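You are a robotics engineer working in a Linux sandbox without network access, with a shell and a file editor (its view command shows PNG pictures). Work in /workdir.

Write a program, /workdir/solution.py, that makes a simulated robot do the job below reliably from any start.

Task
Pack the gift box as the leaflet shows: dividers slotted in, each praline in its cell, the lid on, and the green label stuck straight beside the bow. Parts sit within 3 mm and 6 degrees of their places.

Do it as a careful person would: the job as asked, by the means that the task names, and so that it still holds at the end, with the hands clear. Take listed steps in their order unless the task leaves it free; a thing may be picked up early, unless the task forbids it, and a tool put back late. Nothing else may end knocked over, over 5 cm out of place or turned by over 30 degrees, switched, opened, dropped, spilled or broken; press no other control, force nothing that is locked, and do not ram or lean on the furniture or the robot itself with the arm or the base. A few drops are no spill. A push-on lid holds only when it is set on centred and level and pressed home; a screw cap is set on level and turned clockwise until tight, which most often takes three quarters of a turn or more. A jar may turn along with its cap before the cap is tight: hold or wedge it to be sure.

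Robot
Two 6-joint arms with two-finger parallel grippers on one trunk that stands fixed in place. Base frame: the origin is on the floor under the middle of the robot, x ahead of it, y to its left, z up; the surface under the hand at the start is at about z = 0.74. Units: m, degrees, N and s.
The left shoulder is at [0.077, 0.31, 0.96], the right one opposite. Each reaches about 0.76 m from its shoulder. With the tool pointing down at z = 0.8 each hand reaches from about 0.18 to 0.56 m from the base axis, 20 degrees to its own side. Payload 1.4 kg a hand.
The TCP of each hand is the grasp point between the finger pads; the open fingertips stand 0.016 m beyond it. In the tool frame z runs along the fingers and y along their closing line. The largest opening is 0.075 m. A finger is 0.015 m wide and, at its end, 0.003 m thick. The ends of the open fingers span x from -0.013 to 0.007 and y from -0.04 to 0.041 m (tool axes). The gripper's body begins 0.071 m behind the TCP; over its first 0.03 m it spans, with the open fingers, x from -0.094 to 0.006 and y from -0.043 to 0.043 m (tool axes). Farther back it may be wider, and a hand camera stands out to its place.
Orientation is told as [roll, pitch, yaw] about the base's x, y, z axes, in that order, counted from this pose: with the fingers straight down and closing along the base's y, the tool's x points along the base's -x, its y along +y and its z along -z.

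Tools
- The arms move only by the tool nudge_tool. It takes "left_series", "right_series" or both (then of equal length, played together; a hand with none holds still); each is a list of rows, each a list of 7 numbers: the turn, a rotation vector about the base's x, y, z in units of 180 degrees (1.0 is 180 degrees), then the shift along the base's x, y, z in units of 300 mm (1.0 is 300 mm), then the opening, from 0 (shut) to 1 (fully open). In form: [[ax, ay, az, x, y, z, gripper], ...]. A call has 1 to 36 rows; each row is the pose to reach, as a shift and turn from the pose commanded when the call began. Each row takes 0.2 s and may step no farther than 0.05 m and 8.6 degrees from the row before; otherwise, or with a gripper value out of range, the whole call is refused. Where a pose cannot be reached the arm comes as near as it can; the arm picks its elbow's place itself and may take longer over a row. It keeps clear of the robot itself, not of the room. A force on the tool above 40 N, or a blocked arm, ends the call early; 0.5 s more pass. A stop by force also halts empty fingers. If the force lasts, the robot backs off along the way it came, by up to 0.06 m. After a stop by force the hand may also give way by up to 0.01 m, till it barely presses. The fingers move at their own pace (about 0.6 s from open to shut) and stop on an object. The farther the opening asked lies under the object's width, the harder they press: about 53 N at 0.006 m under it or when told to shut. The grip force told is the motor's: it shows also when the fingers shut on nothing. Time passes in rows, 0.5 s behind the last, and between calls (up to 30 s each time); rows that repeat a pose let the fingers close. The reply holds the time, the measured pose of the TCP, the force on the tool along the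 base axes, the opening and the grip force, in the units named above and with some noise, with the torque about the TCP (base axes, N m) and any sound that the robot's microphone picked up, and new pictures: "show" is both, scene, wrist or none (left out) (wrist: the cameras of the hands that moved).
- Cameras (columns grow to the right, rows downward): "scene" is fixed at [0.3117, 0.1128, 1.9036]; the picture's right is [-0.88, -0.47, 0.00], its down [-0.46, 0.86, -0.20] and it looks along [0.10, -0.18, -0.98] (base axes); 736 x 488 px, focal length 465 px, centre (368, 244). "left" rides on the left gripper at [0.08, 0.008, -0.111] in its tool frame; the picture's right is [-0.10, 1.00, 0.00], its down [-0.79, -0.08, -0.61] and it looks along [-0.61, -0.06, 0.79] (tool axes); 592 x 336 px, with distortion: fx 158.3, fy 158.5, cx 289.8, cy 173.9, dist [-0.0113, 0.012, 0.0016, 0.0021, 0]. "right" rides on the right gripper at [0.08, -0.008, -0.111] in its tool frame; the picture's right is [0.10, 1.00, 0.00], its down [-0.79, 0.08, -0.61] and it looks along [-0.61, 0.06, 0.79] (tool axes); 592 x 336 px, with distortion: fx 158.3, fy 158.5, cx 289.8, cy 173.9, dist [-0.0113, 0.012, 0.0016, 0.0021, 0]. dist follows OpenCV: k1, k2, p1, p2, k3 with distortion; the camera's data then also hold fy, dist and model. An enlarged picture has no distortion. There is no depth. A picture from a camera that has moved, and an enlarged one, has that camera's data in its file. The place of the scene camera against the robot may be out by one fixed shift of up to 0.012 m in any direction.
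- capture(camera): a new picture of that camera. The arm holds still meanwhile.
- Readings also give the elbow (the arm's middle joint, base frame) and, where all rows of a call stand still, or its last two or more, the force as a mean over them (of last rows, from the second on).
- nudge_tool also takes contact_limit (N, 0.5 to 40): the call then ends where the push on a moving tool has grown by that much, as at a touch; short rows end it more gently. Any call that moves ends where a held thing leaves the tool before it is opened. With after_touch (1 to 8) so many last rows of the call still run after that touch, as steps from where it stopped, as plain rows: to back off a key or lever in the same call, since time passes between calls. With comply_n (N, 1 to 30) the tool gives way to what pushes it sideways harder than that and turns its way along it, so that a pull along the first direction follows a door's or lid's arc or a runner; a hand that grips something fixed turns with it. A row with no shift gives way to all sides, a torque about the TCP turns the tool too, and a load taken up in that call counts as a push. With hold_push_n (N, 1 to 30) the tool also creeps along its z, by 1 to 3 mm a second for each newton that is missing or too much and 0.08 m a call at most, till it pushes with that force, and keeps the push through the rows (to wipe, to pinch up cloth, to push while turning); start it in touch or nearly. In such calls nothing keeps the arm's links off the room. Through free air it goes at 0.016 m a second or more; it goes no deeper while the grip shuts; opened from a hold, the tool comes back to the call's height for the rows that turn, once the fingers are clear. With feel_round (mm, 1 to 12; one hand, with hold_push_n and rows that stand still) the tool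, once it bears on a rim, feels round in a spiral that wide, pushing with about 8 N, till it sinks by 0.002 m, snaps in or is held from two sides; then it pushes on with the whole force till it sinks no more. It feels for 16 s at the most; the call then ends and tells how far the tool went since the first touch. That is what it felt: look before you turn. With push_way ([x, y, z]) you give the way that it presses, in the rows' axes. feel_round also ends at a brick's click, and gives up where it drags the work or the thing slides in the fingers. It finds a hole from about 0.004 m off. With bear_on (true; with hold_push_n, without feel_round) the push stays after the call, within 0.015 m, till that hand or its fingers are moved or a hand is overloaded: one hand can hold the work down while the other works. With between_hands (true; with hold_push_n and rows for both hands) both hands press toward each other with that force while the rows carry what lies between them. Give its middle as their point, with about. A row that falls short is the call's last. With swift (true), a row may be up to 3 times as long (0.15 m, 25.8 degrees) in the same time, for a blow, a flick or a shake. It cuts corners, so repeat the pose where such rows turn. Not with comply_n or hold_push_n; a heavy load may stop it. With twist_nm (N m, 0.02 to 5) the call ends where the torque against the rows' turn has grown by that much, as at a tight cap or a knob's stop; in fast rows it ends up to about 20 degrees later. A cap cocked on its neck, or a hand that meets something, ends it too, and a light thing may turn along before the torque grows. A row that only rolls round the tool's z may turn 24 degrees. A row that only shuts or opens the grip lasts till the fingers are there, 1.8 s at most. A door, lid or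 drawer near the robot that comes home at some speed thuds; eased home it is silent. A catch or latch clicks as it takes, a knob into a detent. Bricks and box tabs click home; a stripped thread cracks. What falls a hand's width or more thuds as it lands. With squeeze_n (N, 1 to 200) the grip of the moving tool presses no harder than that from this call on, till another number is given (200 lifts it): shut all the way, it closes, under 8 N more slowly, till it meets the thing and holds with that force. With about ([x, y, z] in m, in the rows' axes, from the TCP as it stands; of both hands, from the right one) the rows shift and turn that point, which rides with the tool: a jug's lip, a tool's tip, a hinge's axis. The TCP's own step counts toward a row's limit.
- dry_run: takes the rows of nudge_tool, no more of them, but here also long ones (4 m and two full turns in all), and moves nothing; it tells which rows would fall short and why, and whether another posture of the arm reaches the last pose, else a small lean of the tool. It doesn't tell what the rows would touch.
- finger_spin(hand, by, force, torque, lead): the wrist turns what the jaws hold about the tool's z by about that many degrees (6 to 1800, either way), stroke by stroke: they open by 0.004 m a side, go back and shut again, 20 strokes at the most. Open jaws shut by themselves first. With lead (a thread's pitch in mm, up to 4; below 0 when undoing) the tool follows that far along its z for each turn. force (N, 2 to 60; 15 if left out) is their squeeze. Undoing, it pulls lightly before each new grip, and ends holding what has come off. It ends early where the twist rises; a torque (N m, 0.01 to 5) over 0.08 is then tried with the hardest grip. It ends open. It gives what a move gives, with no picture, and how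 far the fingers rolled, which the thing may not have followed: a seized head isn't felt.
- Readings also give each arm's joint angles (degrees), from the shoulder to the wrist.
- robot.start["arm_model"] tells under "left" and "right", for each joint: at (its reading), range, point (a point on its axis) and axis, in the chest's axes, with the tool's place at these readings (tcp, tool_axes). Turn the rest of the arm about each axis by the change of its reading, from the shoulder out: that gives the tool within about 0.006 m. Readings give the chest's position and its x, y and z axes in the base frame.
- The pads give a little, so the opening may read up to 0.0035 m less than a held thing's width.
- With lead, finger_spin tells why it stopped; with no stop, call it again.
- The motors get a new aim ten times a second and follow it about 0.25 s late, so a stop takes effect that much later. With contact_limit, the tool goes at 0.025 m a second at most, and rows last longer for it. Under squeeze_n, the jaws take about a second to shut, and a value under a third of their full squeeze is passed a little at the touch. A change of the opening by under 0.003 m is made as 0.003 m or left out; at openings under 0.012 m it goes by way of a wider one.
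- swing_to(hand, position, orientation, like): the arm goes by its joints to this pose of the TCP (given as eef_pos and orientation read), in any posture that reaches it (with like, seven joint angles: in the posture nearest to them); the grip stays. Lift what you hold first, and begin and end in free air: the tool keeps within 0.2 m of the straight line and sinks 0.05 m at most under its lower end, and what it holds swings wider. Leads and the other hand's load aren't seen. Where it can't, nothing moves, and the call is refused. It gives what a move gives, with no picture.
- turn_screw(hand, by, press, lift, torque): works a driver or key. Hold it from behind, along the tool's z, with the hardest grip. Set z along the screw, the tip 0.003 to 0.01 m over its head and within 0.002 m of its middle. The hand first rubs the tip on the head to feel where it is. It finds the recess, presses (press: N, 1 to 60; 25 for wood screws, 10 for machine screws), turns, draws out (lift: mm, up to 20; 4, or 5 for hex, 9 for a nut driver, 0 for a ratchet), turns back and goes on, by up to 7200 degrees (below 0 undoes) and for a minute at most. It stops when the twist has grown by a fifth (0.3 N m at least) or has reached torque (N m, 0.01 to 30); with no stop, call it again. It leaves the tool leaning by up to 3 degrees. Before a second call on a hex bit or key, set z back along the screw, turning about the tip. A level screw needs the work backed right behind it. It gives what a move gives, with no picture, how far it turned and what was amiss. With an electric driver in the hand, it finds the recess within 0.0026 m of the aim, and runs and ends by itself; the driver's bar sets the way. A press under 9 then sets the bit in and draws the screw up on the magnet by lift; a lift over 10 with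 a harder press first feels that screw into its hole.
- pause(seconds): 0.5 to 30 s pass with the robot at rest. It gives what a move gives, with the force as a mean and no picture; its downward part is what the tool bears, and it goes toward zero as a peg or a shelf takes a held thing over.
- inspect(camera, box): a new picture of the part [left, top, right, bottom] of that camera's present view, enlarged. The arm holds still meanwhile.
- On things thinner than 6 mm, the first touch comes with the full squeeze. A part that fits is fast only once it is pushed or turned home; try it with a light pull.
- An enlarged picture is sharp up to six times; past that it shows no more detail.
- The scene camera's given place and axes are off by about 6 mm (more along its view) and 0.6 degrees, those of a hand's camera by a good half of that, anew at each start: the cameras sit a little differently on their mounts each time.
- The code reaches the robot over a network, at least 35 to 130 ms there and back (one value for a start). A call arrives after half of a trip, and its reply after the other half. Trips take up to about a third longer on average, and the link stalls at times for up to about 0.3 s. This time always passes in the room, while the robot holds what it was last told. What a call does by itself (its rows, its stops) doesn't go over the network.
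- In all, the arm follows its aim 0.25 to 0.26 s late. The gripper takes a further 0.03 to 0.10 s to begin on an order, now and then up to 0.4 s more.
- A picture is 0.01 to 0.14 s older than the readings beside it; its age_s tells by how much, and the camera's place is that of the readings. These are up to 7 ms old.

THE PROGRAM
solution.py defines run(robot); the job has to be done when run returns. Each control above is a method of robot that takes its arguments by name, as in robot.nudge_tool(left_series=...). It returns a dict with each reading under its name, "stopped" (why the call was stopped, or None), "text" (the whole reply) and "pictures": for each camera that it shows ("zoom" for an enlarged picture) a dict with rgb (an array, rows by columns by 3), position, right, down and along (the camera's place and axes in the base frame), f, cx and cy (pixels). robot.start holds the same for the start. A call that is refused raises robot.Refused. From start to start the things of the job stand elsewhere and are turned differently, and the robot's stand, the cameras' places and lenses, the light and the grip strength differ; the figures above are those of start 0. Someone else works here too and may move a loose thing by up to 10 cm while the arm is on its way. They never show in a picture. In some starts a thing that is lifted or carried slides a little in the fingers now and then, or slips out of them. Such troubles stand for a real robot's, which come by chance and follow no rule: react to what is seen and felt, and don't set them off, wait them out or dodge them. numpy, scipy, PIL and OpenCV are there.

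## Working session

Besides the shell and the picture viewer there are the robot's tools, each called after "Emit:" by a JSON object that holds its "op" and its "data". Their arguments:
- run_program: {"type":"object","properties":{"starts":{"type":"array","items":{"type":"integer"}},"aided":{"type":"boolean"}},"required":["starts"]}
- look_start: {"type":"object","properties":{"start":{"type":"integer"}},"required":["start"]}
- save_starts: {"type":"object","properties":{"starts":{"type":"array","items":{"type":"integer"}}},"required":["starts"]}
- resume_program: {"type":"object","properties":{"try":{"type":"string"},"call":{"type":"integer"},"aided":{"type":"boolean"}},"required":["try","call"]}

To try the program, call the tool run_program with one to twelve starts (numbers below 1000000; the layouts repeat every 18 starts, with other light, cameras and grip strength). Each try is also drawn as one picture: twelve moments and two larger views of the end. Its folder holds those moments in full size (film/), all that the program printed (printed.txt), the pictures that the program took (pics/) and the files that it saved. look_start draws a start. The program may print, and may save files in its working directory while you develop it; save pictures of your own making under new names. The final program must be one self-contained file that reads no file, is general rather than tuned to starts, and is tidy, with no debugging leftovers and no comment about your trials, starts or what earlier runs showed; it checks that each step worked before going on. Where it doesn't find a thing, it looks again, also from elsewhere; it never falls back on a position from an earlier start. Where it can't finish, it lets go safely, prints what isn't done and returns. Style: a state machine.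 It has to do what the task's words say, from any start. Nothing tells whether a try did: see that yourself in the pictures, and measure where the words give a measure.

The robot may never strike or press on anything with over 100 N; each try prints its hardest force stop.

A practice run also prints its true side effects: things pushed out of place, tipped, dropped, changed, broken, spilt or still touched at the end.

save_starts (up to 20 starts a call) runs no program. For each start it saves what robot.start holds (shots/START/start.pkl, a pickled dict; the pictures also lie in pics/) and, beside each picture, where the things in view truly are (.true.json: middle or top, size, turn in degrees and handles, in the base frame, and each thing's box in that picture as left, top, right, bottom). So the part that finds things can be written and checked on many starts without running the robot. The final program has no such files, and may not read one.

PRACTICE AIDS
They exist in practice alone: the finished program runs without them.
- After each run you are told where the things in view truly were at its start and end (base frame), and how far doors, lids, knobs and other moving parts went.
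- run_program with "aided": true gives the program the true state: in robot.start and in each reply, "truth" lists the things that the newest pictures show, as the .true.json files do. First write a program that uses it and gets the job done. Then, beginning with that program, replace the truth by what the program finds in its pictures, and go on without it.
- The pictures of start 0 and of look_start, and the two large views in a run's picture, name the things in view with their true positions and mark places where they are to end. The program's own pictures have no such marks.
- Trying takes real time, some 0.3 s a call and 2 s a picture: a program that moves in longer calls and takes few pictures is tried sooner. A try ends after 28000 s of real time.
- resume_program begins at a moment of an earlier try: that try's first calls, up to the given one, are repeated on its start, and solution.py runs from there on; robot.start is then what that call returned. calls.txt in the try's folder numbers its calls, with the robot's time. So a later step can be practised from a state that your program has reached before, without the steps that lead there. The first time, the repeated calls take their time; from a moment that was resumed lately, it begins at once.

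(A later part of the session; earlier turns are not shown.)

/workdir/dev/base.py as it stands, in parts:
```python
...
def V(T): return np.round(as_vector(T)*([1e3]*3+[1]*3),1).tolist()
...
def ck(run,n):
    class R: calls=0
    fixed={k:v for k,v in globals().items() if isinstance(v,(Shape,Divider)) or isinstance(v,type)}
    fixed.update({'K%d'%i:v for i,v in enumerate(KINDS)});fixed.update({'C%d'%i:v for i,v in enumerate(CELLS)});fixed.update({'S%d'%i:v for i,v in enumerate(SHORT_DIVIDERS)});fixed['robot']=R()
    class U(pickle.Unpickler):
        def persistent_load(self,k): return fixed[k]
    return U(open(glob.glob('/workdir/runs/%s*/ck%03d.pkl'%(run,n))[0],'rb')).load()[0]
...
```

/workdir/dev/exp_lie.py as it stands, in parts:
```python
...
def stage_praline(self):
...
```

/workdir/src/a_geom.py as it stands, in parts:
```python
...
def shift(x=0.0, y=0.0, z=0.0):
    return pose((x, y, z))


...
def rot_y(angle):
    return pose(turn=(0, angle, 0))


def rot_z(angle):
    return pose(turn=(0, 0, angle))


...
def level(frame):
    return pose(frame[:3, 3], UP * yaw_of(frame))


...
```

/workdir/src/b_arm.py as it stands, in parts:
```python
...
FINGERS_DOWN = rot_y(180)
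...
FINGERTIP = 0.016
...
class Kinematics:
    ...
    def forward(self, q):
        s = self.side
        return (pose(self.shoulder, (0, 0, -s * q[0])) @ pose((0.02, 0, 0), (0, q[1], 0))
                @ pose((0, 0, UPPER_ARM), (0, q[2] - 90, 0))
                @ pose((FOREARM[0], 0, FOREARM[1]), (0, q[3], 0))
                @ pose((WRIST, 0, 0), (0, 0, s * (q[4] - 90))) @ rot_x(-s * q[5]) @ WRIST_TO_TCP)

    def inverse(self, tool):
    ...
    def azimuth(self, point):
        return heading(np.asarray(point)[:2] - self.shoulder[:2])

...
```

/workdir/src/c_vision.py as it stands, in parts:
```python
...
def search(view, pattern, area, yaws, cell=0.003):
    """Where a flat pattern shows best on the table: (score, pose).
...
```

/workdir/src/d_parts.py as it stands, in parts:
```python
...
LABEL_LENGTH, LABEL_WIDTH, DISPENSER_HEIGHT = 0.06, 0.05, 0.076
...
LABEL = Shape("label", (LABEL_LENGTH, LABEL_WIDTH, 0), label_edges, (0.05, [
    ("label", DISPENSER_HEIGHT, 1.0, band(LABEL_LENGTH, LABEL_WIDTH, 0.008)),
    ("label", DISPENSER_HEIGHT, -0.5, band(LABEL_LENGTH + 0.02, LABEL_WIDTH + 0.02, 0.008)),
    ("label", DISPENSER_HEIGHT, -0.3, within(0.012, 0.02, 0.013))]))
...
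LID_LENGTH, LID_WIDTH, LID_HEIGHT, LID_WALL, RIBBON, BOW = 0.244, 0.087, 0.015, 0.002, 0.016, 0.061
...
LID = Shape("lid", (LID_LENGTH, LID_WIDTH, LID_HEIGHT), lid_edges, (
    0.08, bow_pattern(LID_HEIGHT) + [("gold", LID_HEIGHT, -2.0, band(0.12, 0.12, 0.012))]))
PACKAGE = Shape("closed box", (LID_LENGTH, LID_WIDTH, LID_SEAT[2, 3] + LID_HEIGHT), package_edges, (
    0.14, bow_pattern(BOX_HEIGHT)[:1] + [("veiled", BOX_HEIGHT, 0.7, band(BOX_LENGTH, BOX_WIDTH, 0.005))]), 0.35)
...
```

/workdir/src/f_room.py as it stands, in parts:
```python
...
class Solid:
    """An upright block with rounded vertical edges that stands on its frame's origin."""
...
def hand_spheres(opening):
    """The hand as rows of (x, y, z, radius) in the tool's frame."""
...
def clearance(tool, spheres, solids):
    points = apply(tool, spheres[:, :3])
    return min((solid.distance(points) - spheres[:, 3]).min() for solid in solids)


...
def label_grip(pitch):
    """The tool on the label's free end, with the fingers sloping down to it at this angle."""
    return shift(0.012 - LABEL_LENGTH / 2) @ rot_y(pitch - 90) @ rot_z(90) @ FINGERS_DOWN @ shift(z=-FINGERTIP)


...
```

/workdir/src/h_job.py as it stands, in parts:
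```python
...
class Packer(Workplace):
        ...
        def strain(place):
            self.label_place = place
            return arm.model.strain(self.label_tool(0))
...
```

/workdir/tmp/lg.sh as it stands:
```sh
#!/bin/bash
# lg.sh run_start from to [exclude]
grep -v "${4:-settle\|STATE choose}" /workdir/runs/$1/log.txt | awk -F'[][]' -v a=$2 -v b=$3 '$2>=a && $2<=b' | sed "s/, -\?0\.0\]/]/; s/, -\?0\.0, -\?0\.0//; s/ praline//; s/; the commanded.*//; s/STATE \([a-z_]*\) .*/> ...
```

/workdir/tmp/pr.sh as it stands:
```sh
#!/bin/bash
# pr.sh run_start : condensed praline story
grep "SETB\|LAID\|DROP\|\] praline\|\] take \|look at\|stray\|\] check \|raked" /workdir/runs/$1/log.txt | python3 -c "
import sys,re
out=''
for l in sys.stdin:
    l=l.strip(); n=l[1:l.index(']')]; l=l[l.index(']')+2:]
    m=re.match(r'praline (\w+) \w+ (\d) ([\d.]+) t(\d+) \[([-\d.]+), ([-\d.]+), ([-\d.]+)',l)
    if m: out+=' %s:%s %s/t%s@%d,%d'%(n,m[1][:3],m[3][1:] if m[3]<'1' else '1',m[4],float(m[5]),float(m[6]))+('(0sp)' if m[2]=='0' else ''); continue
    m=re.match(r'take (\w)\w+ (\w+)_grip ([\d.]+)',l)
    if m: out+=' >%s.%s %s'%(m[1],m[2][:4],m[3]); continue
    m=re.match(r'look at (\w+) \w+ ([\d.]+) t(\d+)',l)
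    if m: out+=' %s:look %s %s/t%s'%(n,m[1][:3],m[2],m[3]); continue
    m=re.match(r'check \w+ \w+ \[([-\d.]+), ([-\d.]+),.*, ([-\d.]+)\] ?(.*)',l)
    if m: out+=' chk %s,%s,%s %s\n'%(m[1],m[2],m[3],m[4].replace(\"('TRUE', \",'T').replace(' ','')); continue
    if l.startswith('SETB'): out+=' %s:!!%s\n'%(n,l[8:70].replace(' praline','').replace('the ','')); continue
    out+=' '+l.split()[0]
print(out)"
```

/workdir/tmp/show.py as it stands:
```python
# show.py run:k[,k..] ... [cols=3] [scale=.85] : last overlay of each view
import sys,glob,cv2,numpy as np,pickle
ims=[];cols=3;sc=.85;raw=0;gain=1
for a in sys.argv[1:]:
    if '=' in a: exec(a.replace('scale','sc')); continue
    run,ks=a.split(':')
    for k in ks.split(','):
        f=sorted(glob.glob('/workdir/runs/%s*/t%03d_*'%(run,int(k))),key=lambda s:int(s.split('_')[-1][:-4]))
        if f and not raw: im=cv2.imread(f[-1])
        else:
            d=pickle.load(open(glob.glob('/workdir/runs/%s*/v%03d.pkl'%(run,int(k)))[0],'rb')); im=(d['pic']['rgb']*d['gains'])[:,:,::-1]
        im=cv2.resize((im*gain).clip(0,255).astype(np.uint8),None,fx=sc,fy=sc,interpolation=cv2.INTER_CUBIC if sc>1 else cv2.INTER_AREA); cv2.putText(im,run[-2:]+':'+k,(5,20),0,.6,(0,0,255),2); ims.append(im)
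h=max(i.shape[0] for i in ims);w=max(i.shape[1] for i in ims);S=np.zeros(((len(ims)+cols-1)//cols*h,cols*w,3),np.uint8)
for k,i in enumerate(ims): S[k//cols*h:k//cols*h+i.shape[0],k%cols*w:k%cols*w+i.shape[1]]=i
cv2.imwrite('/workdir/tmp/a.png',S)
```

View /workdir/tmp/a.png

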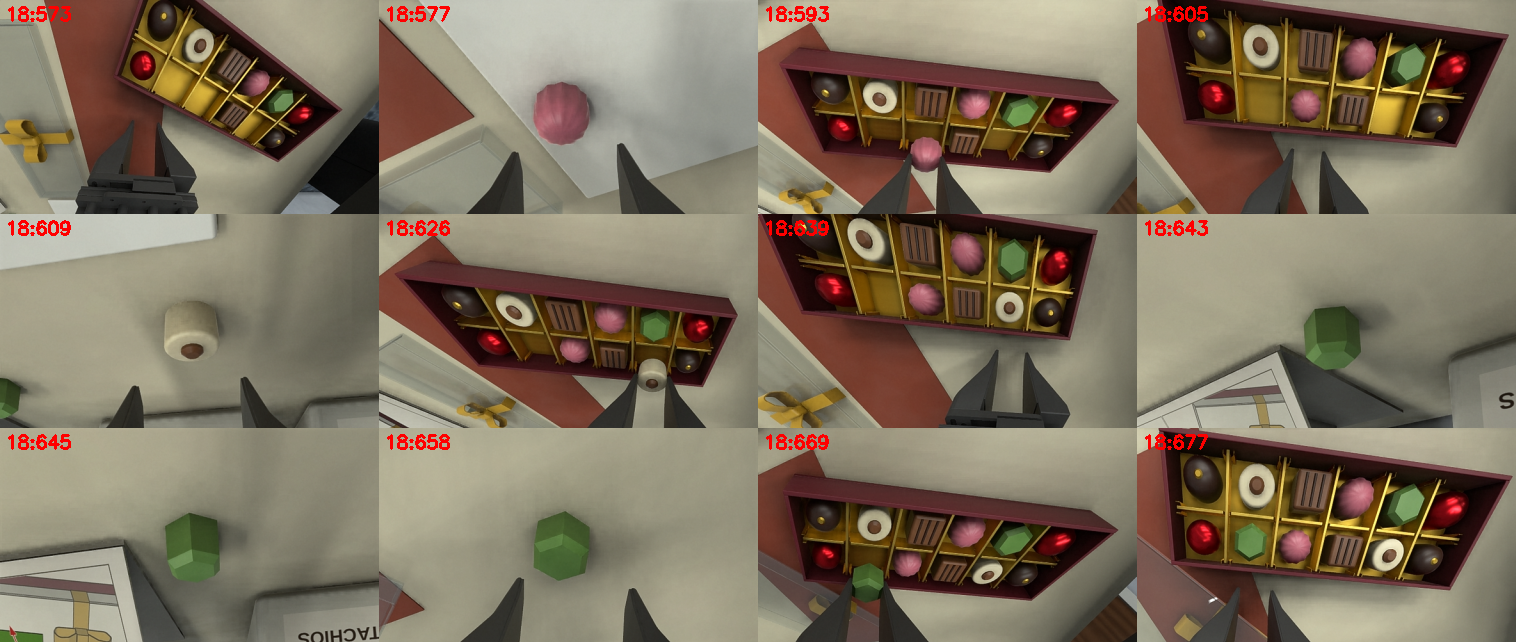

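```bash
cd /workdir && for d in runs/03[2359]_start*; do echo -n "$(basename $d) L$(( ${d##*start} % 18 )): "; grep "recognise lid 0.[6-9]. \(0.[5-9]\|1\)\|recognise lid 1" $d/log.txt | sed 's/.*\[\([0-9.]*\), \([-0-9.]*\),.*, \([-0-9.]*\)\]/(\1 \2 \3)/' | tr '\n' ' '; echo; done; cat > tmp/t19.py <<'E'
exec(open('/workdir/dev/base.py').read())
job=ck('039_start118',651); job=job[0] if isinstance(job,tuple) else job
arm=job.left
class Stop(Exception): pass
def follow(path,free=True):
    lid=[Solid(job.known[LID],LID.size),Solid(job.known[LID],(BOW,.02,.035))]
    for q in path:
        T=arm.model.forward(q); print(np.round(T[:3,3]*1e3), np.round((T@arm.mount)[:3,3]*1e3),'%.0f'%(1e3*clearance(T,hand_spheres(.024),lid)),np.round(q))
    raise Stop
arm.follow=follow
try: job.stage_praline()
except Stop: pass
E
python3 tmp/t19.py
```

```text
032_start41 L5: (599.7 -84.0 -90.8) 
032_start47 L11: (610.6 -199.5 -86.5) (610.8 -202.5 -86.8) 
032_start56 L2: (686.2 -202.1 -85.9) 
032_start76 L4: (686.2 -197.7 -87.8) (686.1 -199.5 -88.1) 
033_start59 L5: (599.5 -83.7 -90.2) 
033_start60 L6: (597.5 -135.1 -87.5) 
033_start63 L9: (607.8 -98.1 -82.1) 
033_start64 L10: (597.9 -69.8 -88.4) (598.1 -70.6 -88.4) 
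033_start66 L12: (619.0 -166.2 -82.3) 
033_start68 L14: (562.9 -60.1 85.6) (564.2 -61.5 85.4) 
033_start70 L16: (607.6 -100.9 -80.9) 
033_start74 L2: (685.9 -203.1 -85.7) (684.9 -203.9 -85.8) 
035_start102 L12: (618.3 -166.3 -82.6) (618.9 -167.3 -82.7) 
035_start105 L15: (629.3 -104.1 -71.2) 
035_start106 L16: (607.6 -101.5 -80.8) (608.4 -103.6 -81.1) 
035_start107 L17: (635.4 -195.7 -91.2) (635.8 -198.5 -91.5) 
035_start90 L0: (632.3 -192.1 -89.7) (632.7 -194.5 -90.1) 
035_start91 L1: (608.1 -149.3 -93.3) (608.6 -151.8 -93.5) 
035_start93 L3: (602.7 -156.9 -86.7) 
035_start95 L5: (599.3 -83.3 -90.5) 
035_start96 L6: (599.3 -135.2 -87.1) (599.9 -137.6 -87.3) 
035_start97 L7: (599.1 -53.9 -89.6) (601.3 -54.1 -89.6) 
035_start98 L8: (642.4 -131.8 -82.6) (642.5 -134.1 -82.7) 
035_start99 L9: (603.3 -97.2 -82.7) (604.0 -98.6 -82.8) (609.4 -96.9 -82.7) 
039_start108 L0: (633.5 -191.8 -89.5) (633.3 -193.2 -89.6) 
039_start110 L2: (686.4 -202.1 -86.0) (686.8 -204.5 -86.1) 
039_start111 L3: (603.4 -157.0 -86.5) (603.3 -158.3 -86.7) 
039_start112 L4: (687.0 -197.5 -87.6) (686.8 -199.1 -87.7) 
039_start113 L5: (599.6 -83.7 -89.8) (599.8 -84.0 -89.9) 
039_start114 L6: (600.8 -135.2 -86.5) (600.9 -136.6 -86.5) 
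039_start118 L10: (596.9 -69.6 -87.8) 
039_start119 L11: (610.4 -199.3 -86.7) (611.1 -202.6 -86.9) 
039_start121 L13: (647.3 -32.1 -85.2) (648.8 -34.1 -85.5) 
039_start122 L14: (562.8 -59.7 85.6) (564.2 -61.1 85.4) 
039_start123 L15: (629.5 -104.6 -71.6) (630.1 -105.7 -71.8) 
039_start124 L16: (608.3 -100.2 -80.6) (609.6 -103.3 -80.9) 
[728. 132. 776.] [592. 142. 786.] 70 [ 16.  82.  31.  18. 102.  10.]
[728. 132. 790.] [592. 142. 800.] 76 [ 16.  80.  31.  19. 102.  10.]
[721. 119. 790.] [585. 135. 800.] 70 [ 17.  78.  35.  17. 100.   9.]
[712. 107. 790.] [578. 128. 801.] 66 [18. 76. 40. 15. 99.  8.]
[703.  95. 790.] [569. 122. 801.] 62 [19. 73. 45. 12. 98.  7.]
[692.  84. 790.] [560. 117. 802.] 57 [20. 71. 50. 10. 97.  6.]
[681.  73. 790.] [550. 112. 802.] 49 [21. 68. 55.  7. 96.  5.]
[668.  63. 789.] [540. 107. 802.] 40 [22. 66. 60.  5. 95.  4.]
[655.  54. 789.] [528. 103. 802.] 31 [23. 64. 64.  3. 94.  3.]
[640.  45. 789.] [516. 100. 803.] 23 [24. 61. 69.  0. 93.  2.]
[625.  37. 789.] [503.  98. 803.] 22 [25. 59. 74. -2. 92.  1.]
[609.  30. 789.] [490.  96. 803.] 22 [26. 56. 79. -4. 91.  0.]
[592.  24. 789.] [476.  95. 803.] 22 [27. 54. 84. -7. 89. -0.]
[575.  19. 789.] [462.  94. 803.] 22 [28. 52. 88. -9. 88. -1.]
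[557.  14. 789.] [447.  95. 803.] 22 [ 29.  49.  93. -11.  87.  -2.]
[538.  11. 789.] [432.  96. 803.] 22 [ 30.  47.  98. -14.  86.  -3.]
[519.   8. 789.] [416.  98. 803.] 27 [ 31.  44. 103. -16.  85.  -4.]
[499.   7. 789.] [400. 101. 803.] 42 [ 32.  42. 108. -18.  84.  -5.]
[478.   6. 789.] [384. 104. 803.] 59 [ 33.  40. 113. -21.  83.  -6.]
[458.   7. 789.] [368. 108. 803.] 77 [ 34.  37. 117. -23.  82.  -7.]
[437.   8. 789.] [351. 113. 803.] 97 [ 35.  35. 122. -25.  81.  -8.]
[415.  10. 790.] [334. 119. 803.] 118 [ 36.  32. 127. -28.  80.  -9.]
[394.  13. 790.] [318. 126. 803.] 138 [ 37.  30. 132. -30.  78. -10.]
[372.  18. 790.] [301. 133. 802.] 160 [ 38.  28. 137. -33.  77. -11.]
[350.  23. 790.] [284. 141. 802.] 181 [ 39.  25. 141. -35.  76. -12.]
[329.  29. 790.] [267. 150. 802.] 203 [ 40.  23. 146. -37.  75. -13.]
[307.  36. 790.] [251. 160. 801.] 224 [ 41.  20. 151. -40.  74. -14.]
[307.  36. 776.] [251. 160. 788.] 223 [ 41.  25. 151. -44.  74. -14.]
```

```bash
cd /workdir && W=140 tmp/lg.sh 039_start111 680 700 | head -20; grep -h "recognise label" runs/039_*/log.txt | awk '{print $3,$4,$5,$6,$7,$8,$NF}' | sort | uniq | head -30; grep -h "\] label [01]" runs/039_*/log.txt | cut -c1-140; cat > tmp/t20.py <<'E'
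exec(open('/workdir/dev/base.py').read())
import re
for d in sorted(glob.glob('/workdir/runs/039_*')):
    cks=sorted(glob.glob(d+'/ck*.pkl')); job=ck(d.split('/')[-1],int(cks[-1][-7:-4])); job=job[0] if isinstance(job,tuple) else job
    arm=job.left; label=level(job.known[LABEL])
    print(d[-3:],V(label)[:2],V(label)[5],'az %.0f'%arm.model.azimuth(label[:3,3]),[ '%.1f'%(arm.model.strain(label@label_grip(p))+arm.model.strain(label@label_grip(p)@shift(z=-.035))) for p in range(8,41,4)], np.round(arm.model.inverse(label@label_grip(12)@shift(z=-.035))))
E
python3 tmp/t20.py
```

```text
[681] opened 0.0608 0.0749
[682] >check_lid
[683] measure closed box 0.73 [362.2, -158.2, 740.3, 0.2, -0.6, 149.4]
[683] ribbon 0.99 [-0.2, 1.8, 0.7, -0.0, -0.1, 0.2]
[683] >take_label
[686] recognise label 0.86 0.98 [374.7, 323.3, 817.0, -0.0, 1.0, -0.7]
[688] measure label 0.99 [373.8, 322.5, 816.2, 0.4, 0.5, -0.6]
[688] SETBACK there is no way to reach the label
[688] >recover
[692] >take_label
[694] recognise label 0.86 0.99 [374.4, 322.9, 816.8, 0.4, 1.5, -0.7]
[696] measure label 0.99 [373.6, 321.8, 816.0, 0.5, 0.5, -0.7]
[696] SETBACK there is no way to reach the label
[696] >recover
[700] >take_label
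label 0.35 0.99 [374.8, 323.9, 816.2, -0.7]
label 0.81 0.97 [604.0, 389.1, 814.4, 13.8]
label 0.82 0.97 [605.3, 389.3, 813.9, 13.8]
label 0.82 0.98 [502.0, 527.8, 815.4, 0.1]
label 0.83 0.97 [560.3, 417.7, 815.5, 30.2]
label 0.83 0.98 [503.6, 377.7, 812.4, 8.8]
label 0.83 0.99 [504.3, 377.5, 812.4, 8.8]
label 0.84 0.96 [560.4, 416.8, 816.1, 30.0]
label 0.84 0.98 [524.6, 344.1, 813.5, 5.6]
label 0.85 0.99 [374.4, 323.1, 816.9, -0.7]
label 0.85 0.99 [561.5, 340.9, 816.2, 0.3]
label 0.86 0.98 [374.7, 323.3, 817.0, -0.7]
label 0.86 0.99 [374.4, 322.9, 816.8, -0.7]
label 0.86 0.99 [479.5, 345.4, 815.6, -5.5]
label 0.86 0.99 [490.5, 412.5, 815.8, 22.3]
label 0.87 0.98 [374.3, 323.3, 816.8, -0.6]
label 0.87 0.98 [374.4, 323.1, 816.8, -0.7]
label 0.87 0.98 [535.0, 381.2, 815.6, 0.7]
label 0.87 0.98 [560.3, 339.9, 815.6, 0.1]
label 0.87 0.98 [578.9, 405.5, 815.6, 18.3]
label 0.87 0.99 [491.6, 413.1, 815.8, 22.3]
label 0.87 0.99 [525.3, 344.0, 814.1, 5.4]
label 0.88 0.96 [505.3, 526.2, 816.0, 0.2]
label 0.88 0.98 [374.2, 322.7, 817.2, -0.7]
label 0.88 0.98 [374.3, 322.9, 816.8, -0.6]
label 0.89 0.98 [476.5, 406.8, 816.2, -7.9]
label 0.89 0.98 [535.4, 381.0, 815.7, 0.6]
label 0.89 0.99 [477.2, 406.3, 815.8, -7.8]
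label 0.90 0.99 [374.3, 322.6, 816.9, -0.7]
label 0.90 0.99 [374.6, 322.3, 816.8, -0.7]
[664] label 0.86 [-4.2, -4.0, 1.5, -0.6, 0.4, -0.3] [-33.0, -0.0, 5.5, -83.7, 83.7, -58.6]
[703] label 0.90 [-2.9, -0.7, 2.3, 0.5, 1.1, 0.3] [-32.1, -0.0, 7.5, -89.3, 89.3, -53.7]
[667] label 0.84 [-3.2, 0.9, 0.8, 0.6, 0.5, 0.1] [-33.0, -0.0, 5.5, -83.7, 83.7, -58.6]
[657] label 0.88 [-2.5, -4.6, 1.8, -0.1, 1.2, -0.2] [-33.0, -0.0, 5.5, -83.7, 83.7, -58.6]
[708] label 0.80 [1.1, -6.2, -0.5, 0.0, 1.5, -0.3] [-32.1, -0.0, 7.5, -89.3, 89.3, -53.7]
[637] label 0.90 [-3.3, -4.7, 0.3, 0.4, 0.9, -0.1] [-32.1, -0.0, 7.5, -89.3, 89.3, -53.7]
[686] label 0.65 [-3.4, -4.0, -0.2, 0.7, 1.0, -0.0] [-33.7, -0.0, 3.3, -78.0, 78.0, -63.2]
[680] label 0.88 [-2.0, 0.8, -0.4, 1.1, 1.0, 0.3] [-33.0, -0.0, 5.5, -83.7, 83.7, -58.6]
[713] label 0.83 [-3.1, -1.1, 2.7, 0.9, 0.5, -0.1] [-32.1, -0.0, 7.5, -89.3, 89.3, -53.7]
[686] label 0.84 [-4.7, -1.1, 3.0, 0.9, 0.4, -0.0] [-33.0, -0.0, 5.5, -83.7, 83.7, -58.6]
108 [535.6, 380.8] 0.8 az 9 ['inf', 'inf', '1.1', '0.2', '0.0', '0.0', '0.0', '0.0', '0.0'] [-24.  53. 143. -94.  67.  85.]
110 [504.4, 374.0] 9.0 az 10 ['inf', 'inf', 'inf', 'inf', '1.2', '0.5', '0.4', '0.3', '0.2'] [ -22.   58.  159. -114.   77.   87.]
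111 [373.6, 322.8] -0.6 az 6 ['inf', 'inf', 'inf', 'inf', 'inf', 'inf', 'inf', 'inf', 'inf'] [ -41.   89.  174. -157.   49.   80.]
112 [562.9, 338.3] 0.2 az 5 ['inf', 'inf', '1.1', '0.2', '0.0', '0.0', '0.0', '0.0', '0.0'] [-17.  53. 143. -94.  73.  86.]
113 [476.4, 404.4] -7.9 az 13 ['inf', 'inf', '1.1', '0.3', '0.2', '0.1', '0.1', '0.1', '0.0'] [-41.  52. 150. -93.  42.  76.]
114 [479.9, 344.2] -5.1 az 7 ['inf', 'inf', 'inf', 'inf', '1.1', '0.7', '0.6', '0.4', '0.3'] [ -32.   59.  160. -114.   53.   81.]
118 [578.9, 405.5] 18.3 az 12 ['inf', 'inf', '1.0', '0.2', '0.0', '0.0', '0.0', '0.0', '0.0'] [-15.  52. 143. -93.  93.  91.]
119 [525.0, 342.7] 5.6 az 5 ['inf', 'inf', 'inf', 'inf', '0.7', '0.4', '0.3', '0.2', '0.1'] [ -16.   56.  156. -110.   80.   88.]
121 [502.8, 526.7] 0.1 az 27 ['1.0', '0.1', '0.0', '0.0', '0.0', '0.0', '0.0', '0.0', '0.0'] [-51.  52. 130. -74.  40.  75.]
122 [563.6, 416.9] 30.0 az 13 ['inf', 'inf', '1.0', '0.2', '0.0', '0.0', '0.0', '0.1', '0.1'] [ -8.  53. 143. -93. 111.  95.]
123 [491.2, 412.7] 22.4 az 15 ['inf', 'inf', 'inf', 'inf', '1.3', '0.5', '0.4', '0.3', '0.2'] [ -18.   59.  158. -115.   94.   91.]
124 [606.4, 387.4] 13.7 az 9 ['inf', 'inf', '0.3', '0.0', '0.0', '0.0', '0.0', '0.0', '0.0'] [-13.  53. 135. -86.  90.  90.]
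```

```bash
cd /workdir && cat > tmp/t21.py <<'E'
exec(open('/workdir/dev/base.py').read())
def lg(pitch,psi,roll=90): return shift(0.012 - LABEL_LENGTH / 2) @ rot_z(psi) @ rot_y(pitch - 90) @ rot_z(roll) @ FINGERS_DOWN @ shift(z=-FINGERTIP)
d='039_start111'; job=ck(d,683); job=job[0] if isinstance(job,tuple) else job
arm=job.left; label=level(job.known[LABEL]); print(arm.offsets, V(label), V(job.known[PACKAGE]))
solids=job.solids(LABEL)
for roll in (90,-90):
  for psi in range(-60,61,15):
    out=[]
    for p in range(20,66,5):
        g=label@lg(p,psi,roll); s=arm.model.strain(g); s2=arm.model.strain(g@shift(z=-.02))
        out.append('%4.1f/%4.1f/%3.0f'%(s,s2,1e3*clearance(g@shift(z=-.02),hand_spheres(.03),solids)))
    print(roll,'%3d'%psi,' '.join(out))
E
python3 tmp/t21.py | sed 's/ inf/  - /g'; python3 tmp/show.py cols=2 scale=1.2 raw=1 gain=1.3 039_start111:688 039_start119:637
```

```text
[ 0.14  1.03  0.06 -0.87  2.48 -3.5 ] [374.8, 323.9, 816.2, 0.0, 0.0, -0.7] [362.2, -158.2, 740.3, 0.2, -0.6, 149.4]
90 -60  0.0/ 0.0/  9  0.0/ 0.0/ 15  0.0/ 0.0/ 24  0.0/ 0.0/ 34  0.0/ 0.0/ 45  0.0/ 0.0/ 56  0.0/ 0.0/ 66  0.0/ 0.0/ 76  0.0/ 0.0/ 84  0.0/ 0.0/ 87
90 -45  0.0/ 0.0/ -8  0.0/ 0.0/  1  0.0/ 0.0/ 14  0.0/ 0.0/ 26  0.0/ 0.0/ 38  0.0/ 0.0/ 50  0.0/ 0.0/ 62  0.0/ 0.0/ 73  0.0/ 0.0/ 84  0.0/ 0.0/ 87
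90 -30  0.2/ 0.2/-14  0.2/ 0.2/ -2  0.2/ 0.2/ 12  0.1/ 0.1/ 25  0.1/ 0.1/ 38  0.1/ 0.1/ 50  0.0/ 0.0/ 63  0.0/ 0.0/ 75  0.0/ 0.0/ 84  0.0/ 0.0/ 87
90 -15   - / 1.2/-21  0.6/ 0.7/ -4  0.6/ 0.6/ 14  0.5/ 0.5/ 29  0.4/ 0.4/ 43  0.3/ 0.3/ 56  0.2/ 0.2/ 68  0.1/ 0.1/ 77  0.1/ 0.1/ 84  0.0/ 0.0/ 87
90   0   - /  - /-21   - /  - / -7   - /  - /  6  0.9/  - / 20  0.7/ 0.8/ 34  0.6/ 0.6/ 49  0.4/ 0.5/ 63  0.3/ 0.3/ 72  0.2/ 0.2/ 82  0.1/ 0.1/ 87
90  15   - /  - /-24   - /  - /-13   - /  - /  1   - /  - / 15   - /  - / 30  0.8/ 0.9/ 39  0.6/ 0.6/ 47  0.4/ 0.4/ 56  0.3/ 0.3/ 66  0.1/ 0.1/ 77
90  30   - /  - /-21   - /  - /-10   - /  - /  3   - /  - / 17   - /  - / 23  1.1/ 1.2/ 30  0.9/ 1.0/ 38  0.7/ 0.8/ 47  0.6/ 0.6/ 56  0.4/ 0.5/ 64
90  45   - /  - /-20   - /  - / -3   - /  - / 13   - /  - / 21   - /  - / 24   - /  - / 30   - /  - / 37   - /  - / 45   - /  - / 51   - /  - / 58
90  60   - /  - / -2   - /  - / 16   - /  - / 30   - /  - / 32   - /  - / 35   - /  - / 39   - /  - / 44   - /  - / 49   - /  - / 54   - /  - / 59
-90 -60   - /  - / 24   - /  - / 28   - /  - / 32   - /  - / 34   - /  - / 36   - /  - / 40   - /  - / 46   - /  - / 50   - /  - / 54   - /  - / 60
-90 -45   - /  - /-18   - /  - / -2   - /  - / 15   - /  - / 22   - /  - / 25   - /  - / 30   - /  - / 38   - /  - / 45   - /  - / 51   - /  - / 58
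-90 -30   - /  - /-21   - /  - / -9   - /  - /  4   - /  - / 17   - /  - / 23   - /  - / 29   - /  - / 38   - /  - / 47   - /  - / 56   - /  - / 63
-90 -15   - /  - /-24   - /  - /-13   - /  - /  1   - /  - / 15   - /  - / 29  1.0/ 1.2/ 37  0.9/ 1.0/ 46  0.7/ 0.8/ 55  0.5/ 0.6/ 65  0.4/ 0.4/ 76
-90   0   - /  - /-21   - /  - / -8   - /  - /  5   - /  - / 19   - /  - / 34  0.8/ 0.9/ 48  0.6/ 0.6/ 62  0.4/ 0.4/ 71  0.3/ 0.3/ 81  0.1/ 0.1/ 87
-90  15   - /  - /-21   - /  - / -4   - /  - / 13  0.9/  - / 30  0.7/ 0.8/ 43  0.6/ 0.6/ 57  0.4/ 0.4/ 68  0.3/ 0.3/ 76  0.2/ 0.2/ 84  0.1/ 0.1/ 87
-90  30  1.3/ 1.0/-14  0.6/ 0.7/ -2  0.5/ 0.6/ 12  0.5/ 0.5/ 25  0.4/ 0.4/ 38  0.3/ 0.3/ 51  0.2/ 0.2/ 63  0.1/ 0.1/ 76  0.1/ 0.1/ 84  0.0/ 0.0/ 87
-90  45  0.2/ 0.2/ -9  0.2/ 0.2/  1  0.2/ 0.2/ 13  0.1/ 0.1/ 26  0.1/ 0.1/ 38  0.1/ 0.1/ 50  0.0/ 0.0/ 62  0.0/ 0.0/ 73  0.0/ 0.0/ 84  0.0/ 0.0/ 87
-90  60  0.0/ 0.0/  7  0.0/ 0.0/ 13  0.0/ 0.0/ 22  0.0/ 0.0/ 33  0.0/ 0.0/ 44  0.0/ 0.0/ 55  0.0/ 0.0/ 66  0.0/ 0.0/ 76  0.0/ 0.0/ 84  0.0/ 0.0/ 87
```

View /workdir/tmp/a.png

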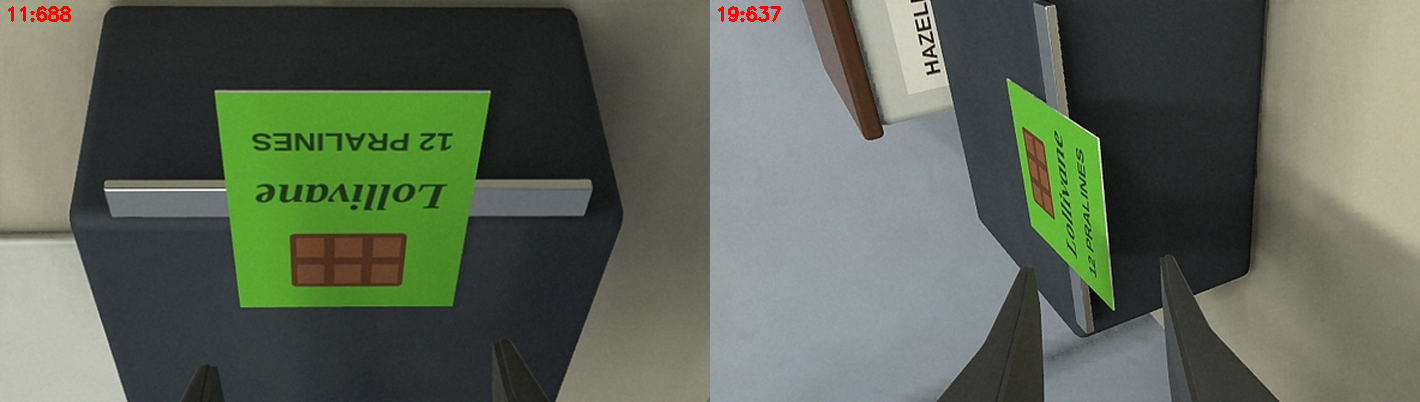

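```bash
cd /workdir && for d in runs/039_* runs/035_*; do grep -q "\] final" $d/log.txt || continue; echo -n "${d##*start}: "; grep "far edge\|\] dab\|\] final" $d/log.txt | tail -7 | python3 -c "
import sys,re
o=[]
for l in sys.stdin:
    v=re.search(r'\[([-\d.]+), ([-\d.]+), ([-\d.]+), [-\d.]+, ([-\d.]+), ([-\d.]+)\]',l); w=l.split()[1]
    o.append('%s %s,%s'%(w[:3],v[1],v[2])+(',z'+v[3] if w!='far' else ',p'+v[4]))
print(' | '.join(o))"; done
```

```text
108: far -0.3,2.1,p16.1 | far -0.1,0.7,p13.3 | dab 22.3,-0.5,z-4.0 | dab 5.9,1.0,z-4.1 | dab -9.2,0.1,z-4.4 | dab -24.5,-0.1,z-4.6 | fin -1.1,0.1,z0.2
110: far -0.4,-0.5,p16.3 | far -0.3,0.4,p12.5 | dab 22.5,-0.7,z-4.2 | dab 9.2,-0.0,z-4.3 | dab -6.6,-0.7,z-4.3 | dab -22.4,-1.1,z-4.3 | fin -1.8,0.4,z-0.3
112: far 0.0,0.6,p16.4 | far -0.0,0.1,p14.7 | dab 20.6,0.3,z-4.0 | dab 9.0,-0.6,z-4.4 | dab -8.3,-0.1,z-4.4 | dab -22.6,-0.1,z-4.9 | fin -2.3,0.4,z-0.4
113: far -0.0,0.7,p16.4 | far -0.2,0.2,p14.6 | dab 21.0,0.8,z-1.9 | dab 6.9,0.1,z-2.7 | dab -9.0,0.5,z-2.6 | dab -23.1,-1.0,z-2.9 | fin -0.5,-0.1,z0.7
114: far 0.2,0.6,p17.4 | far 0.2,-0.1,p16.4 | dab 20.9,1.0,z-3.5 | dab 7.8,0.5,z-3.6 | dab -7.9,0.3,z-3.6 | dab -21.7,-1.2,z-3.9 | fin -0.0,-0.7,z0.3
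119: far 0.3,-1.1,p8.7 | far -0.0,0.3,p11.4 | dab 23.1,-0.6,z-4.7 | dab 10.2,-0.9,z-4.7 | dab -8.0,-0.9,z-4.8 | dab -20.9,-0.3,z-4.8 | fin -0.6,0.2,z-0.4
121: far -1.2,0.4,p10.7 | far -0.2,-0.2,p9.5 | dab 21.7,-0.3,z-5.8 | dab 7.0,-0.5,z-5.7 | dab -9.8,1.2,z-5.9 | dab -23.8,0.6,z-6.0 | fin -1.4,-0.1,z-1.0
122: far -0.3,0.3,p15.1 | far -0.5,0.3,p13.9 | dab 25.8,-2.7,z-5.4 | dab 11.0,-0.4,z-5.3 | dab -3.9,-1.2,z-5.5 | dab -21.2,-1.9,z-5.6 | fin -1.0,0.5,z-0.4
123: far -0.6,0.7,p10.9 | far 0.1,-0.5,p13.6 | dab 20.5,0.7,z-4.0 | dab 7.5,-0.9,z-4.1 | dab -7.1,-1.1,z-4.3 | dab -23.2,-0.5,z-4.6 | fin -1.9,-0.6,z-0.4
124: far 1.1,0.3,p16.5 | far -0.2,0.1,p15.8 | dab 21.5,-0.4,z-3.5 | dab 8.6,-0.5,z-3.8 | dab -8.0,0.6,z-4.0 | dab -23.5,0.5,z-3.9 | fin -1.7,-0.1,z-0.2
102: far 0.5,0.8,p14.9 | far 0.2,-0.4,p13.7 | dab 22.1,-0.3,z-3.9 | dab 8.2,-0.4,z-3.8 | dab -7.2,-0.4,z-4.1 | dab -20.6,-1.5,z-4.4 | fin -0.6,-0.7,z-0.3
106: far -1.0,-0.3,p15.3 | far -0.3,0.5,p14.3 | dab 22.8,-0.5,z-4.5 | dab 9.2,-0.1,z-4.5 | dab -7.2,-1.6,z-4.9 | dab -23.5,0.3,z-5.1 | fin -1.1,0.3,z-0.1
107: far -0.7,0.6,p16.8 | far 0.1,-0.4,p11.8 | dab 23.5,-0.7,z-4.3 | dab 9.8,-0.6,z-4.0 | dab -5.7,-0.9,z-4.2 | dab -21.6,0.1,z-4.1 | fin 0.1,-0.3,z-0.0
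90: far -0.1,-3.8,p12.4 | far -0.6,-2.6,p17.2 | dab 21.9,-1.3,z-3.5 | dab 10.5,-0.8,z-3.8 | dab -5.8,-0.8,z-4.0 | dab -22.8,-0.5,z-3.9 | fin -1.2,-3.1,z0.7
91: far 0.2,0.2,p12.6 | far -0.3,-0.0,p9.2 | dab 24.9,-2.5,z-6.9 | dab 9.0,-0.6,z-5.3 | dab -7.1,-1.1,z-6.0 | dab -22.1,0.0,z-5.9 | fin -0.7,-1.3,z0.2
97: far -0.2,1.6,p17.3 | far 0.7,-0.0,p15.2 | dab 23.9,-0.2,z-3.1 | dab 10.3,-0.8,z-3.1 | dab -6.0,-0.7,z-3.5 | dab -19.1,0.3,z-3.4 | fin -0.1,-0.1,z0.5
98: far -0.3,0.3,p18.9 | far 0.4,0.5,p15.0 | dab 23.5,-0.2,z-3.6 | dab 9.0,-0.7,z-3.4 | dab -7.3,-0.2,z-3.7 | dab -21.5,-0.3,z-3.7 | fin -0.6,0.2,z0.3
99: far 0.2,-0.8,p15.8 | far 0.3,-0.2,p16.4 | dab 22.1,0.1,z-5.7 | dab 9.4,-0.4,z-5.7 | dab -7.3,-0.9,z-5.4 | dab -21.9,-1.1,z-5.2 | fin -0.1,-0.3,z0.2
```

```bash
cd /workdir && cat > tmp/stat.py <<'E'
import sys,re,glob,numpy as np
from collections import defaultdict
np.set_printoptions(precision=2,suppress=True)
D=defaultdict(list); F=defaultdict(list); worst=[]
for d in sorted(sum((glob.glob('/workdir/runs/%s_*'%r) for r in sys.argv[1:]),[])):
    st=None; n=defaultdict(int); first=False; last={}; cen=0
    for l in open(d+'/log.txt'):
        if 'STATE' in l:
            st=l.split()[2]; cen+=st=='centre_praline'
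        if '] release' in l: first=True; rel=[float(x) for x in re.findall(r'[-\d.]+',l[l.index('release'):])[:3]]
        m=re.search(r"\] check (\w+) \w+ \[([-\d.]+), ([-\d.]+), ([-\d.]+),.*?([-\d.]+)\] ?(?:\('TRUE', \[([-\d.]+), ([-\d.]+)\], (\d+), ([-\d]+))?",l)
        if m:
            if first: n[m[1]]+=1
            row=min(n[m[1]],2); v=[float(x) if x else np.nan for x in (m[2],m[3],m[5],m[6],m[7],m[9])]
            if first: D[row,m[1]].append(v+rel[:2])
            last[row,m[1]]=v; first=False
    w=max(last.items(),key=lambda kv:np.nan_to_num(np.hypot(*kv[1][3:5]))); w2=max(last.items(),key=lambda kv:np.hypot(*kv[1][:2]))
    print(d[-3:],'centred',cen,'worst true',w[0],w[1][3:5],'worst seen',w2[0],w2[1][:2])
for k in sorted(D):
    a=np.array(D[k]); print(k,len(a),'seen',np.nanmean(a[:,:2],0),np.nanstd(a[:,:2],0),'true',np.nanmean(a[:,3:5],0),np.nanstd(a[:,3:5],0),'seen-true',np.nanmean(a[:,:2]-a[:,3:5],0),np.nanstd(a[:,:2]-a[:,3:5],0),'yaw %.1f'%a[:,2].std() if k[1] in('square','green') else '')
a=np.vstack(list(D.values())); print('all',np.nanmean(a,0),np.nanstd(a,0))
E
python3 tmp/stat.py 039 2>/dev/null
```

```text
108 centred 1 worst true (2, 'white') [-0.1, 2.1] worst seen (2, 'white') [-0.2, 2.0]
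110 centred 0 worst true (1, 'dark') [1.2, -1.7] worst seen (1, 'dark') [0.8, -1.9]
111 centred 0 worst true (1, 'dark') [1.6, -1.8] worst seen (1, 'green') [1.9, 0.8]
112 centred 0 worst true (2, 'square') [-0.8, 1.9] worst seen (2, 'square') [-0.7, 1.8]
113 centred 0 worst true (1, 'dark') [0.3, -1.3] worst seen (2, 'green') [-0.1, -1.7]
114 centred 2 worst true (1, 'white') [0.9, 1.9] worst seen (1, 'white') [0.5, 1.9]
118 centred 2 worst true (1, 'green') [0.5, -2.4] worst seen (1, 'dark') [-0.9, 1.4]
119 centred 1 worst true (1, 'dark') [2.1, -1.7] worst seen (1, 'dark') [1.2, -1.7]
121 centred 0 worst true (1, 'dark') [-0.1, -2.4] worst seen (1, 'dark') [-0.4, -1.9]
122 centred 0 worst true (1, 'white') [0.8, 2.7] worst seen (2, 'white') [-0.5, 2.0]
123 centred 0 worst true (2, 'white') [-0.6, 1.5] worst seen (2, 'white') [-0.4, 1.9]
124 centred 0 worst true (1, 'pink') [1.5, -0.6] worst seen (1, 'green') [-0.9, -1.2]
(1, 'dark') 12 seen [ 0.43 -1.53] [0.45 0.44] true [ 0.63 -1.36] [0.68 0.66] seen-true [-0.21 -0.18] [0.35 0.41] 
(1, 'green') 12 seen [-0.09 -0.7 ] [0.77 0.85] true [ 0.37 -0.99] [0.7  0.99] seen-true [-0.27  0.16] [0.28 0.37] yaw 0.6
(1, 'pink') 12 seen [-0.03  0.07] [0.71 0.64] true [-0.05  0.13] [0.94 0.66] seen-true [ 0.02 -0.06] [0.36 0.26] 
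(1, 'red') 12 seen [-0.4  -0.28] [0.58 0.53] true [nan nan] [nan nan] seen-true [nan nan] [nan nan] 
(1, 'square') 12 seen [-0.67 -0.44] [0.48 0.76] true [-0.23 -0.18] [0.56 0.59] seen-true [-0.45 -0.27] [0.24 0.43] yaw 49.7
(1, 'white') 12 seen [ 0.28 -0.03] [0.63 0.87] true [0.55 0.33] [0.47 1.  ] seen-true [-0.27 -0.36] [0.33 0.37] 
(2, 'dark') 12 seen [-0.23  0.75] [0.43 0.55] true [-0.38  0.28] [0.61 1.01] seen-true [0.16 0.47] [0.35 0.79] 
(2, 'green') 12 seen [ 0.12 -0.66] [0.76 0.53] true [-0.1   0.07] [0.71 0.54] seen-true [-0.1  -0.33] [0.33 0.12] yaw 0.6
(2, 'pink') 12 seen [0.05 0.47] [0.74 0.79] true [-0.27  0.48] [0.82 0.76] seen-true [ 0.33 -0.02] [0.38 0.33] 
(2, 'red') 12 seen [0.18 0.24] [0.8  0.53] true [nan nan] [nan nan] seen-true [nan nan] [nan nan] 
(2, 'square') 12 seen [-0.08  1.02] [0.67 0.47] true [-0.14  0.95] [0.65 0.56] seen-true [0.06 0.07] [0.59 0.43] yaw 0.3
(2, 'white') 12 seen [-0.23  1.03] [0.57 0.67] true [-0.5   0.75] [0.56 0.92] seen-true [0.27 0.28] [0.43 0.61] 
all [-0.06 -0.    1.19 -0.02  0.07 -0.37  0.14 -0.47] [ 0.71  0.98 14.96  0.78  1.07 15.46  0.51  0.7 ]
```

```bash
cd /workdir && for s in 108 114 118 119; do grep -B3 -A14 "STATE centre_praline" runs/039_start$s/log.txt | grep "\] check\|in cell" | cut -c1-120; echo; done; grep "check green" runs/039_start118/log.txt; grep "check white" runs/039_start122/log.txt;  tmp/pr.sh 039_start110 | tail -7;  tmp/pr.sh 039_start111 | tail -9 | cut -c1-400; tmp/pr.sh 039_start112 | tail -3
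```

```text
[432] check green pistachio [-0.2, -2.2, -0.7, 0.0, 0.0, -0.2] ('TRUE', [0.2, -2.3], 0, 0)
[437] in cell [-0.6, -0.1, 0.9, 0.0, 0.1, -0.0]

[276] check square milk [-0.3, -2.5, -5.2, 0.0, 0.0, 180.0] ('TRUE', [0.5, -1.5], 0, 0)
[283] in cell [-0.2, -0.4, 1.1, 0.1, -0.0, -0.1]
[289] check square milk [-0.7, -0.1, -1.3, 0.0, 0.0, -179.9] ('TRUE', [-0.5, 0.2], 0, 0)
[594] check pink fluted [-1.5, 1.8, -0.4, 0.0, 0.0, -0.0] ('TRUE', [-1.4, 1.9], 0, 8)
[600] in cell [0.1, -1.1, 1.1, -0.0, 0.1, -0.1]
[606] check pink fluted [-1.7, -0.0, -0.1, 0.0, 0.0, -0.0] ('TRUE', [-1.2, -0.2], 0, 8)

[298] check dark dome [-0.0, -2.2, 1.5, 0.0, 0.0, 0.0] ('TRUE', [-0.1, -1.9], 0, -12)
[307] in cell [-0.0, -0.1, -2.8, -0.0, -0.1, 0.0]
[317] check dark dome [3.1, -0.7, 1.4, 0.0, 0.0, 0.0] ('TRUE', [2.9, -1.3], 0, -12)
[325] in cell [-0.1, 0.9, -0.1, 0.4, -0.3, -0.1]

[434] check square milk [-1.1, 1.8, 1.0, 0.0, 0.0, -0.3] ('TRUE', [-0.7, 1.6], 0, 0)
[443] in cell [0.1, -1.6, -1.3, 0.1, 0.0, 0.1]

[467] check green pistachio [-0.3, -1.5, -4.0, 0.0, 0.0, -0.4] ('TRUE', [0.5, -2.4], 0, -1)
[678] check green pistachio [-0.2, -0.0, -0.6, 0.0, 0.0, -0.7] 
[438] check white nut [0.4, 1.4, -1.6, 0.0, 0.0, -0.0] ('TRUE', [0.8, 2.7], 0, -16)
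[603] check white nut [-0.5, 2.0, -2.3, 0.0, 0.0, -0.0] ('TRUE', [-0.9, 2.6], 0, -17)
 539:squ 1/t0@634,279 541:squ .87/t11@633,279 >l.fetc 1.07 553:squ 1/t0@342,35 >r.pack 0.02 570:look squ 0.99/t0 chk -0.9,1.6,1.3 ,0,0)
 573:gre .76/t0@632,-34 573:!!there is no grip on green pistachio
 580:whi .89/t1@766,189 >l.raki 0.20 raked 584:whi .89/t3@726,194 586:whi .73/t0@730,194 >l.fetc 0.99 598:whi .89/t0@313,35 >r.pack 0.01 616:look whi 0.79/t0 chk -0.7,1.0,0.2 ,0,7)
 619:gre .92/t0@632,-38 619:!!there is no grip on green pistachio
 624:!!there is no way to reach a
 637:gre .98/t1@631,-37 639:gre .96/t1@630,-41 641:gre .97/t1@629,-41 >l.fetc 0.94 652:gre .93/t0@314,32 654:gre .92/t0@313,33 >r.pack 0.03 672:look gre 1.00/t0 chk 0.5,-1.2,-0.5 

 704:!!there is no way to reach label
 712:!!there is no way to reach label
 720:!!there is no way to reach label
 728:!!there is no way to reach label
 736:!!there is no way to reach label
 744:!!there is no way to reach label
 752:!!there is no way to reach label
 760:!!there is no way to reach label

 587:whi .76/t0@784,180 589:whi .81/t0@784,178 >l.raki 1.07 raked 593:whi .78/t1@742,185 595:whi .63/t0@745,183 595:!!there is no grip on white nut
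 601:whi .82/t1@742,183 >l.raki 0.41 raked 605:whi .81/t0@713,179 607:whi .79/t0@714,177 >l.fetc 1.61 620:whi .90/t0@317,32 >r.pack 0.01 636:look whi 0.82/t0 chk 0.4,0.5,0.0 ,0,21)
```

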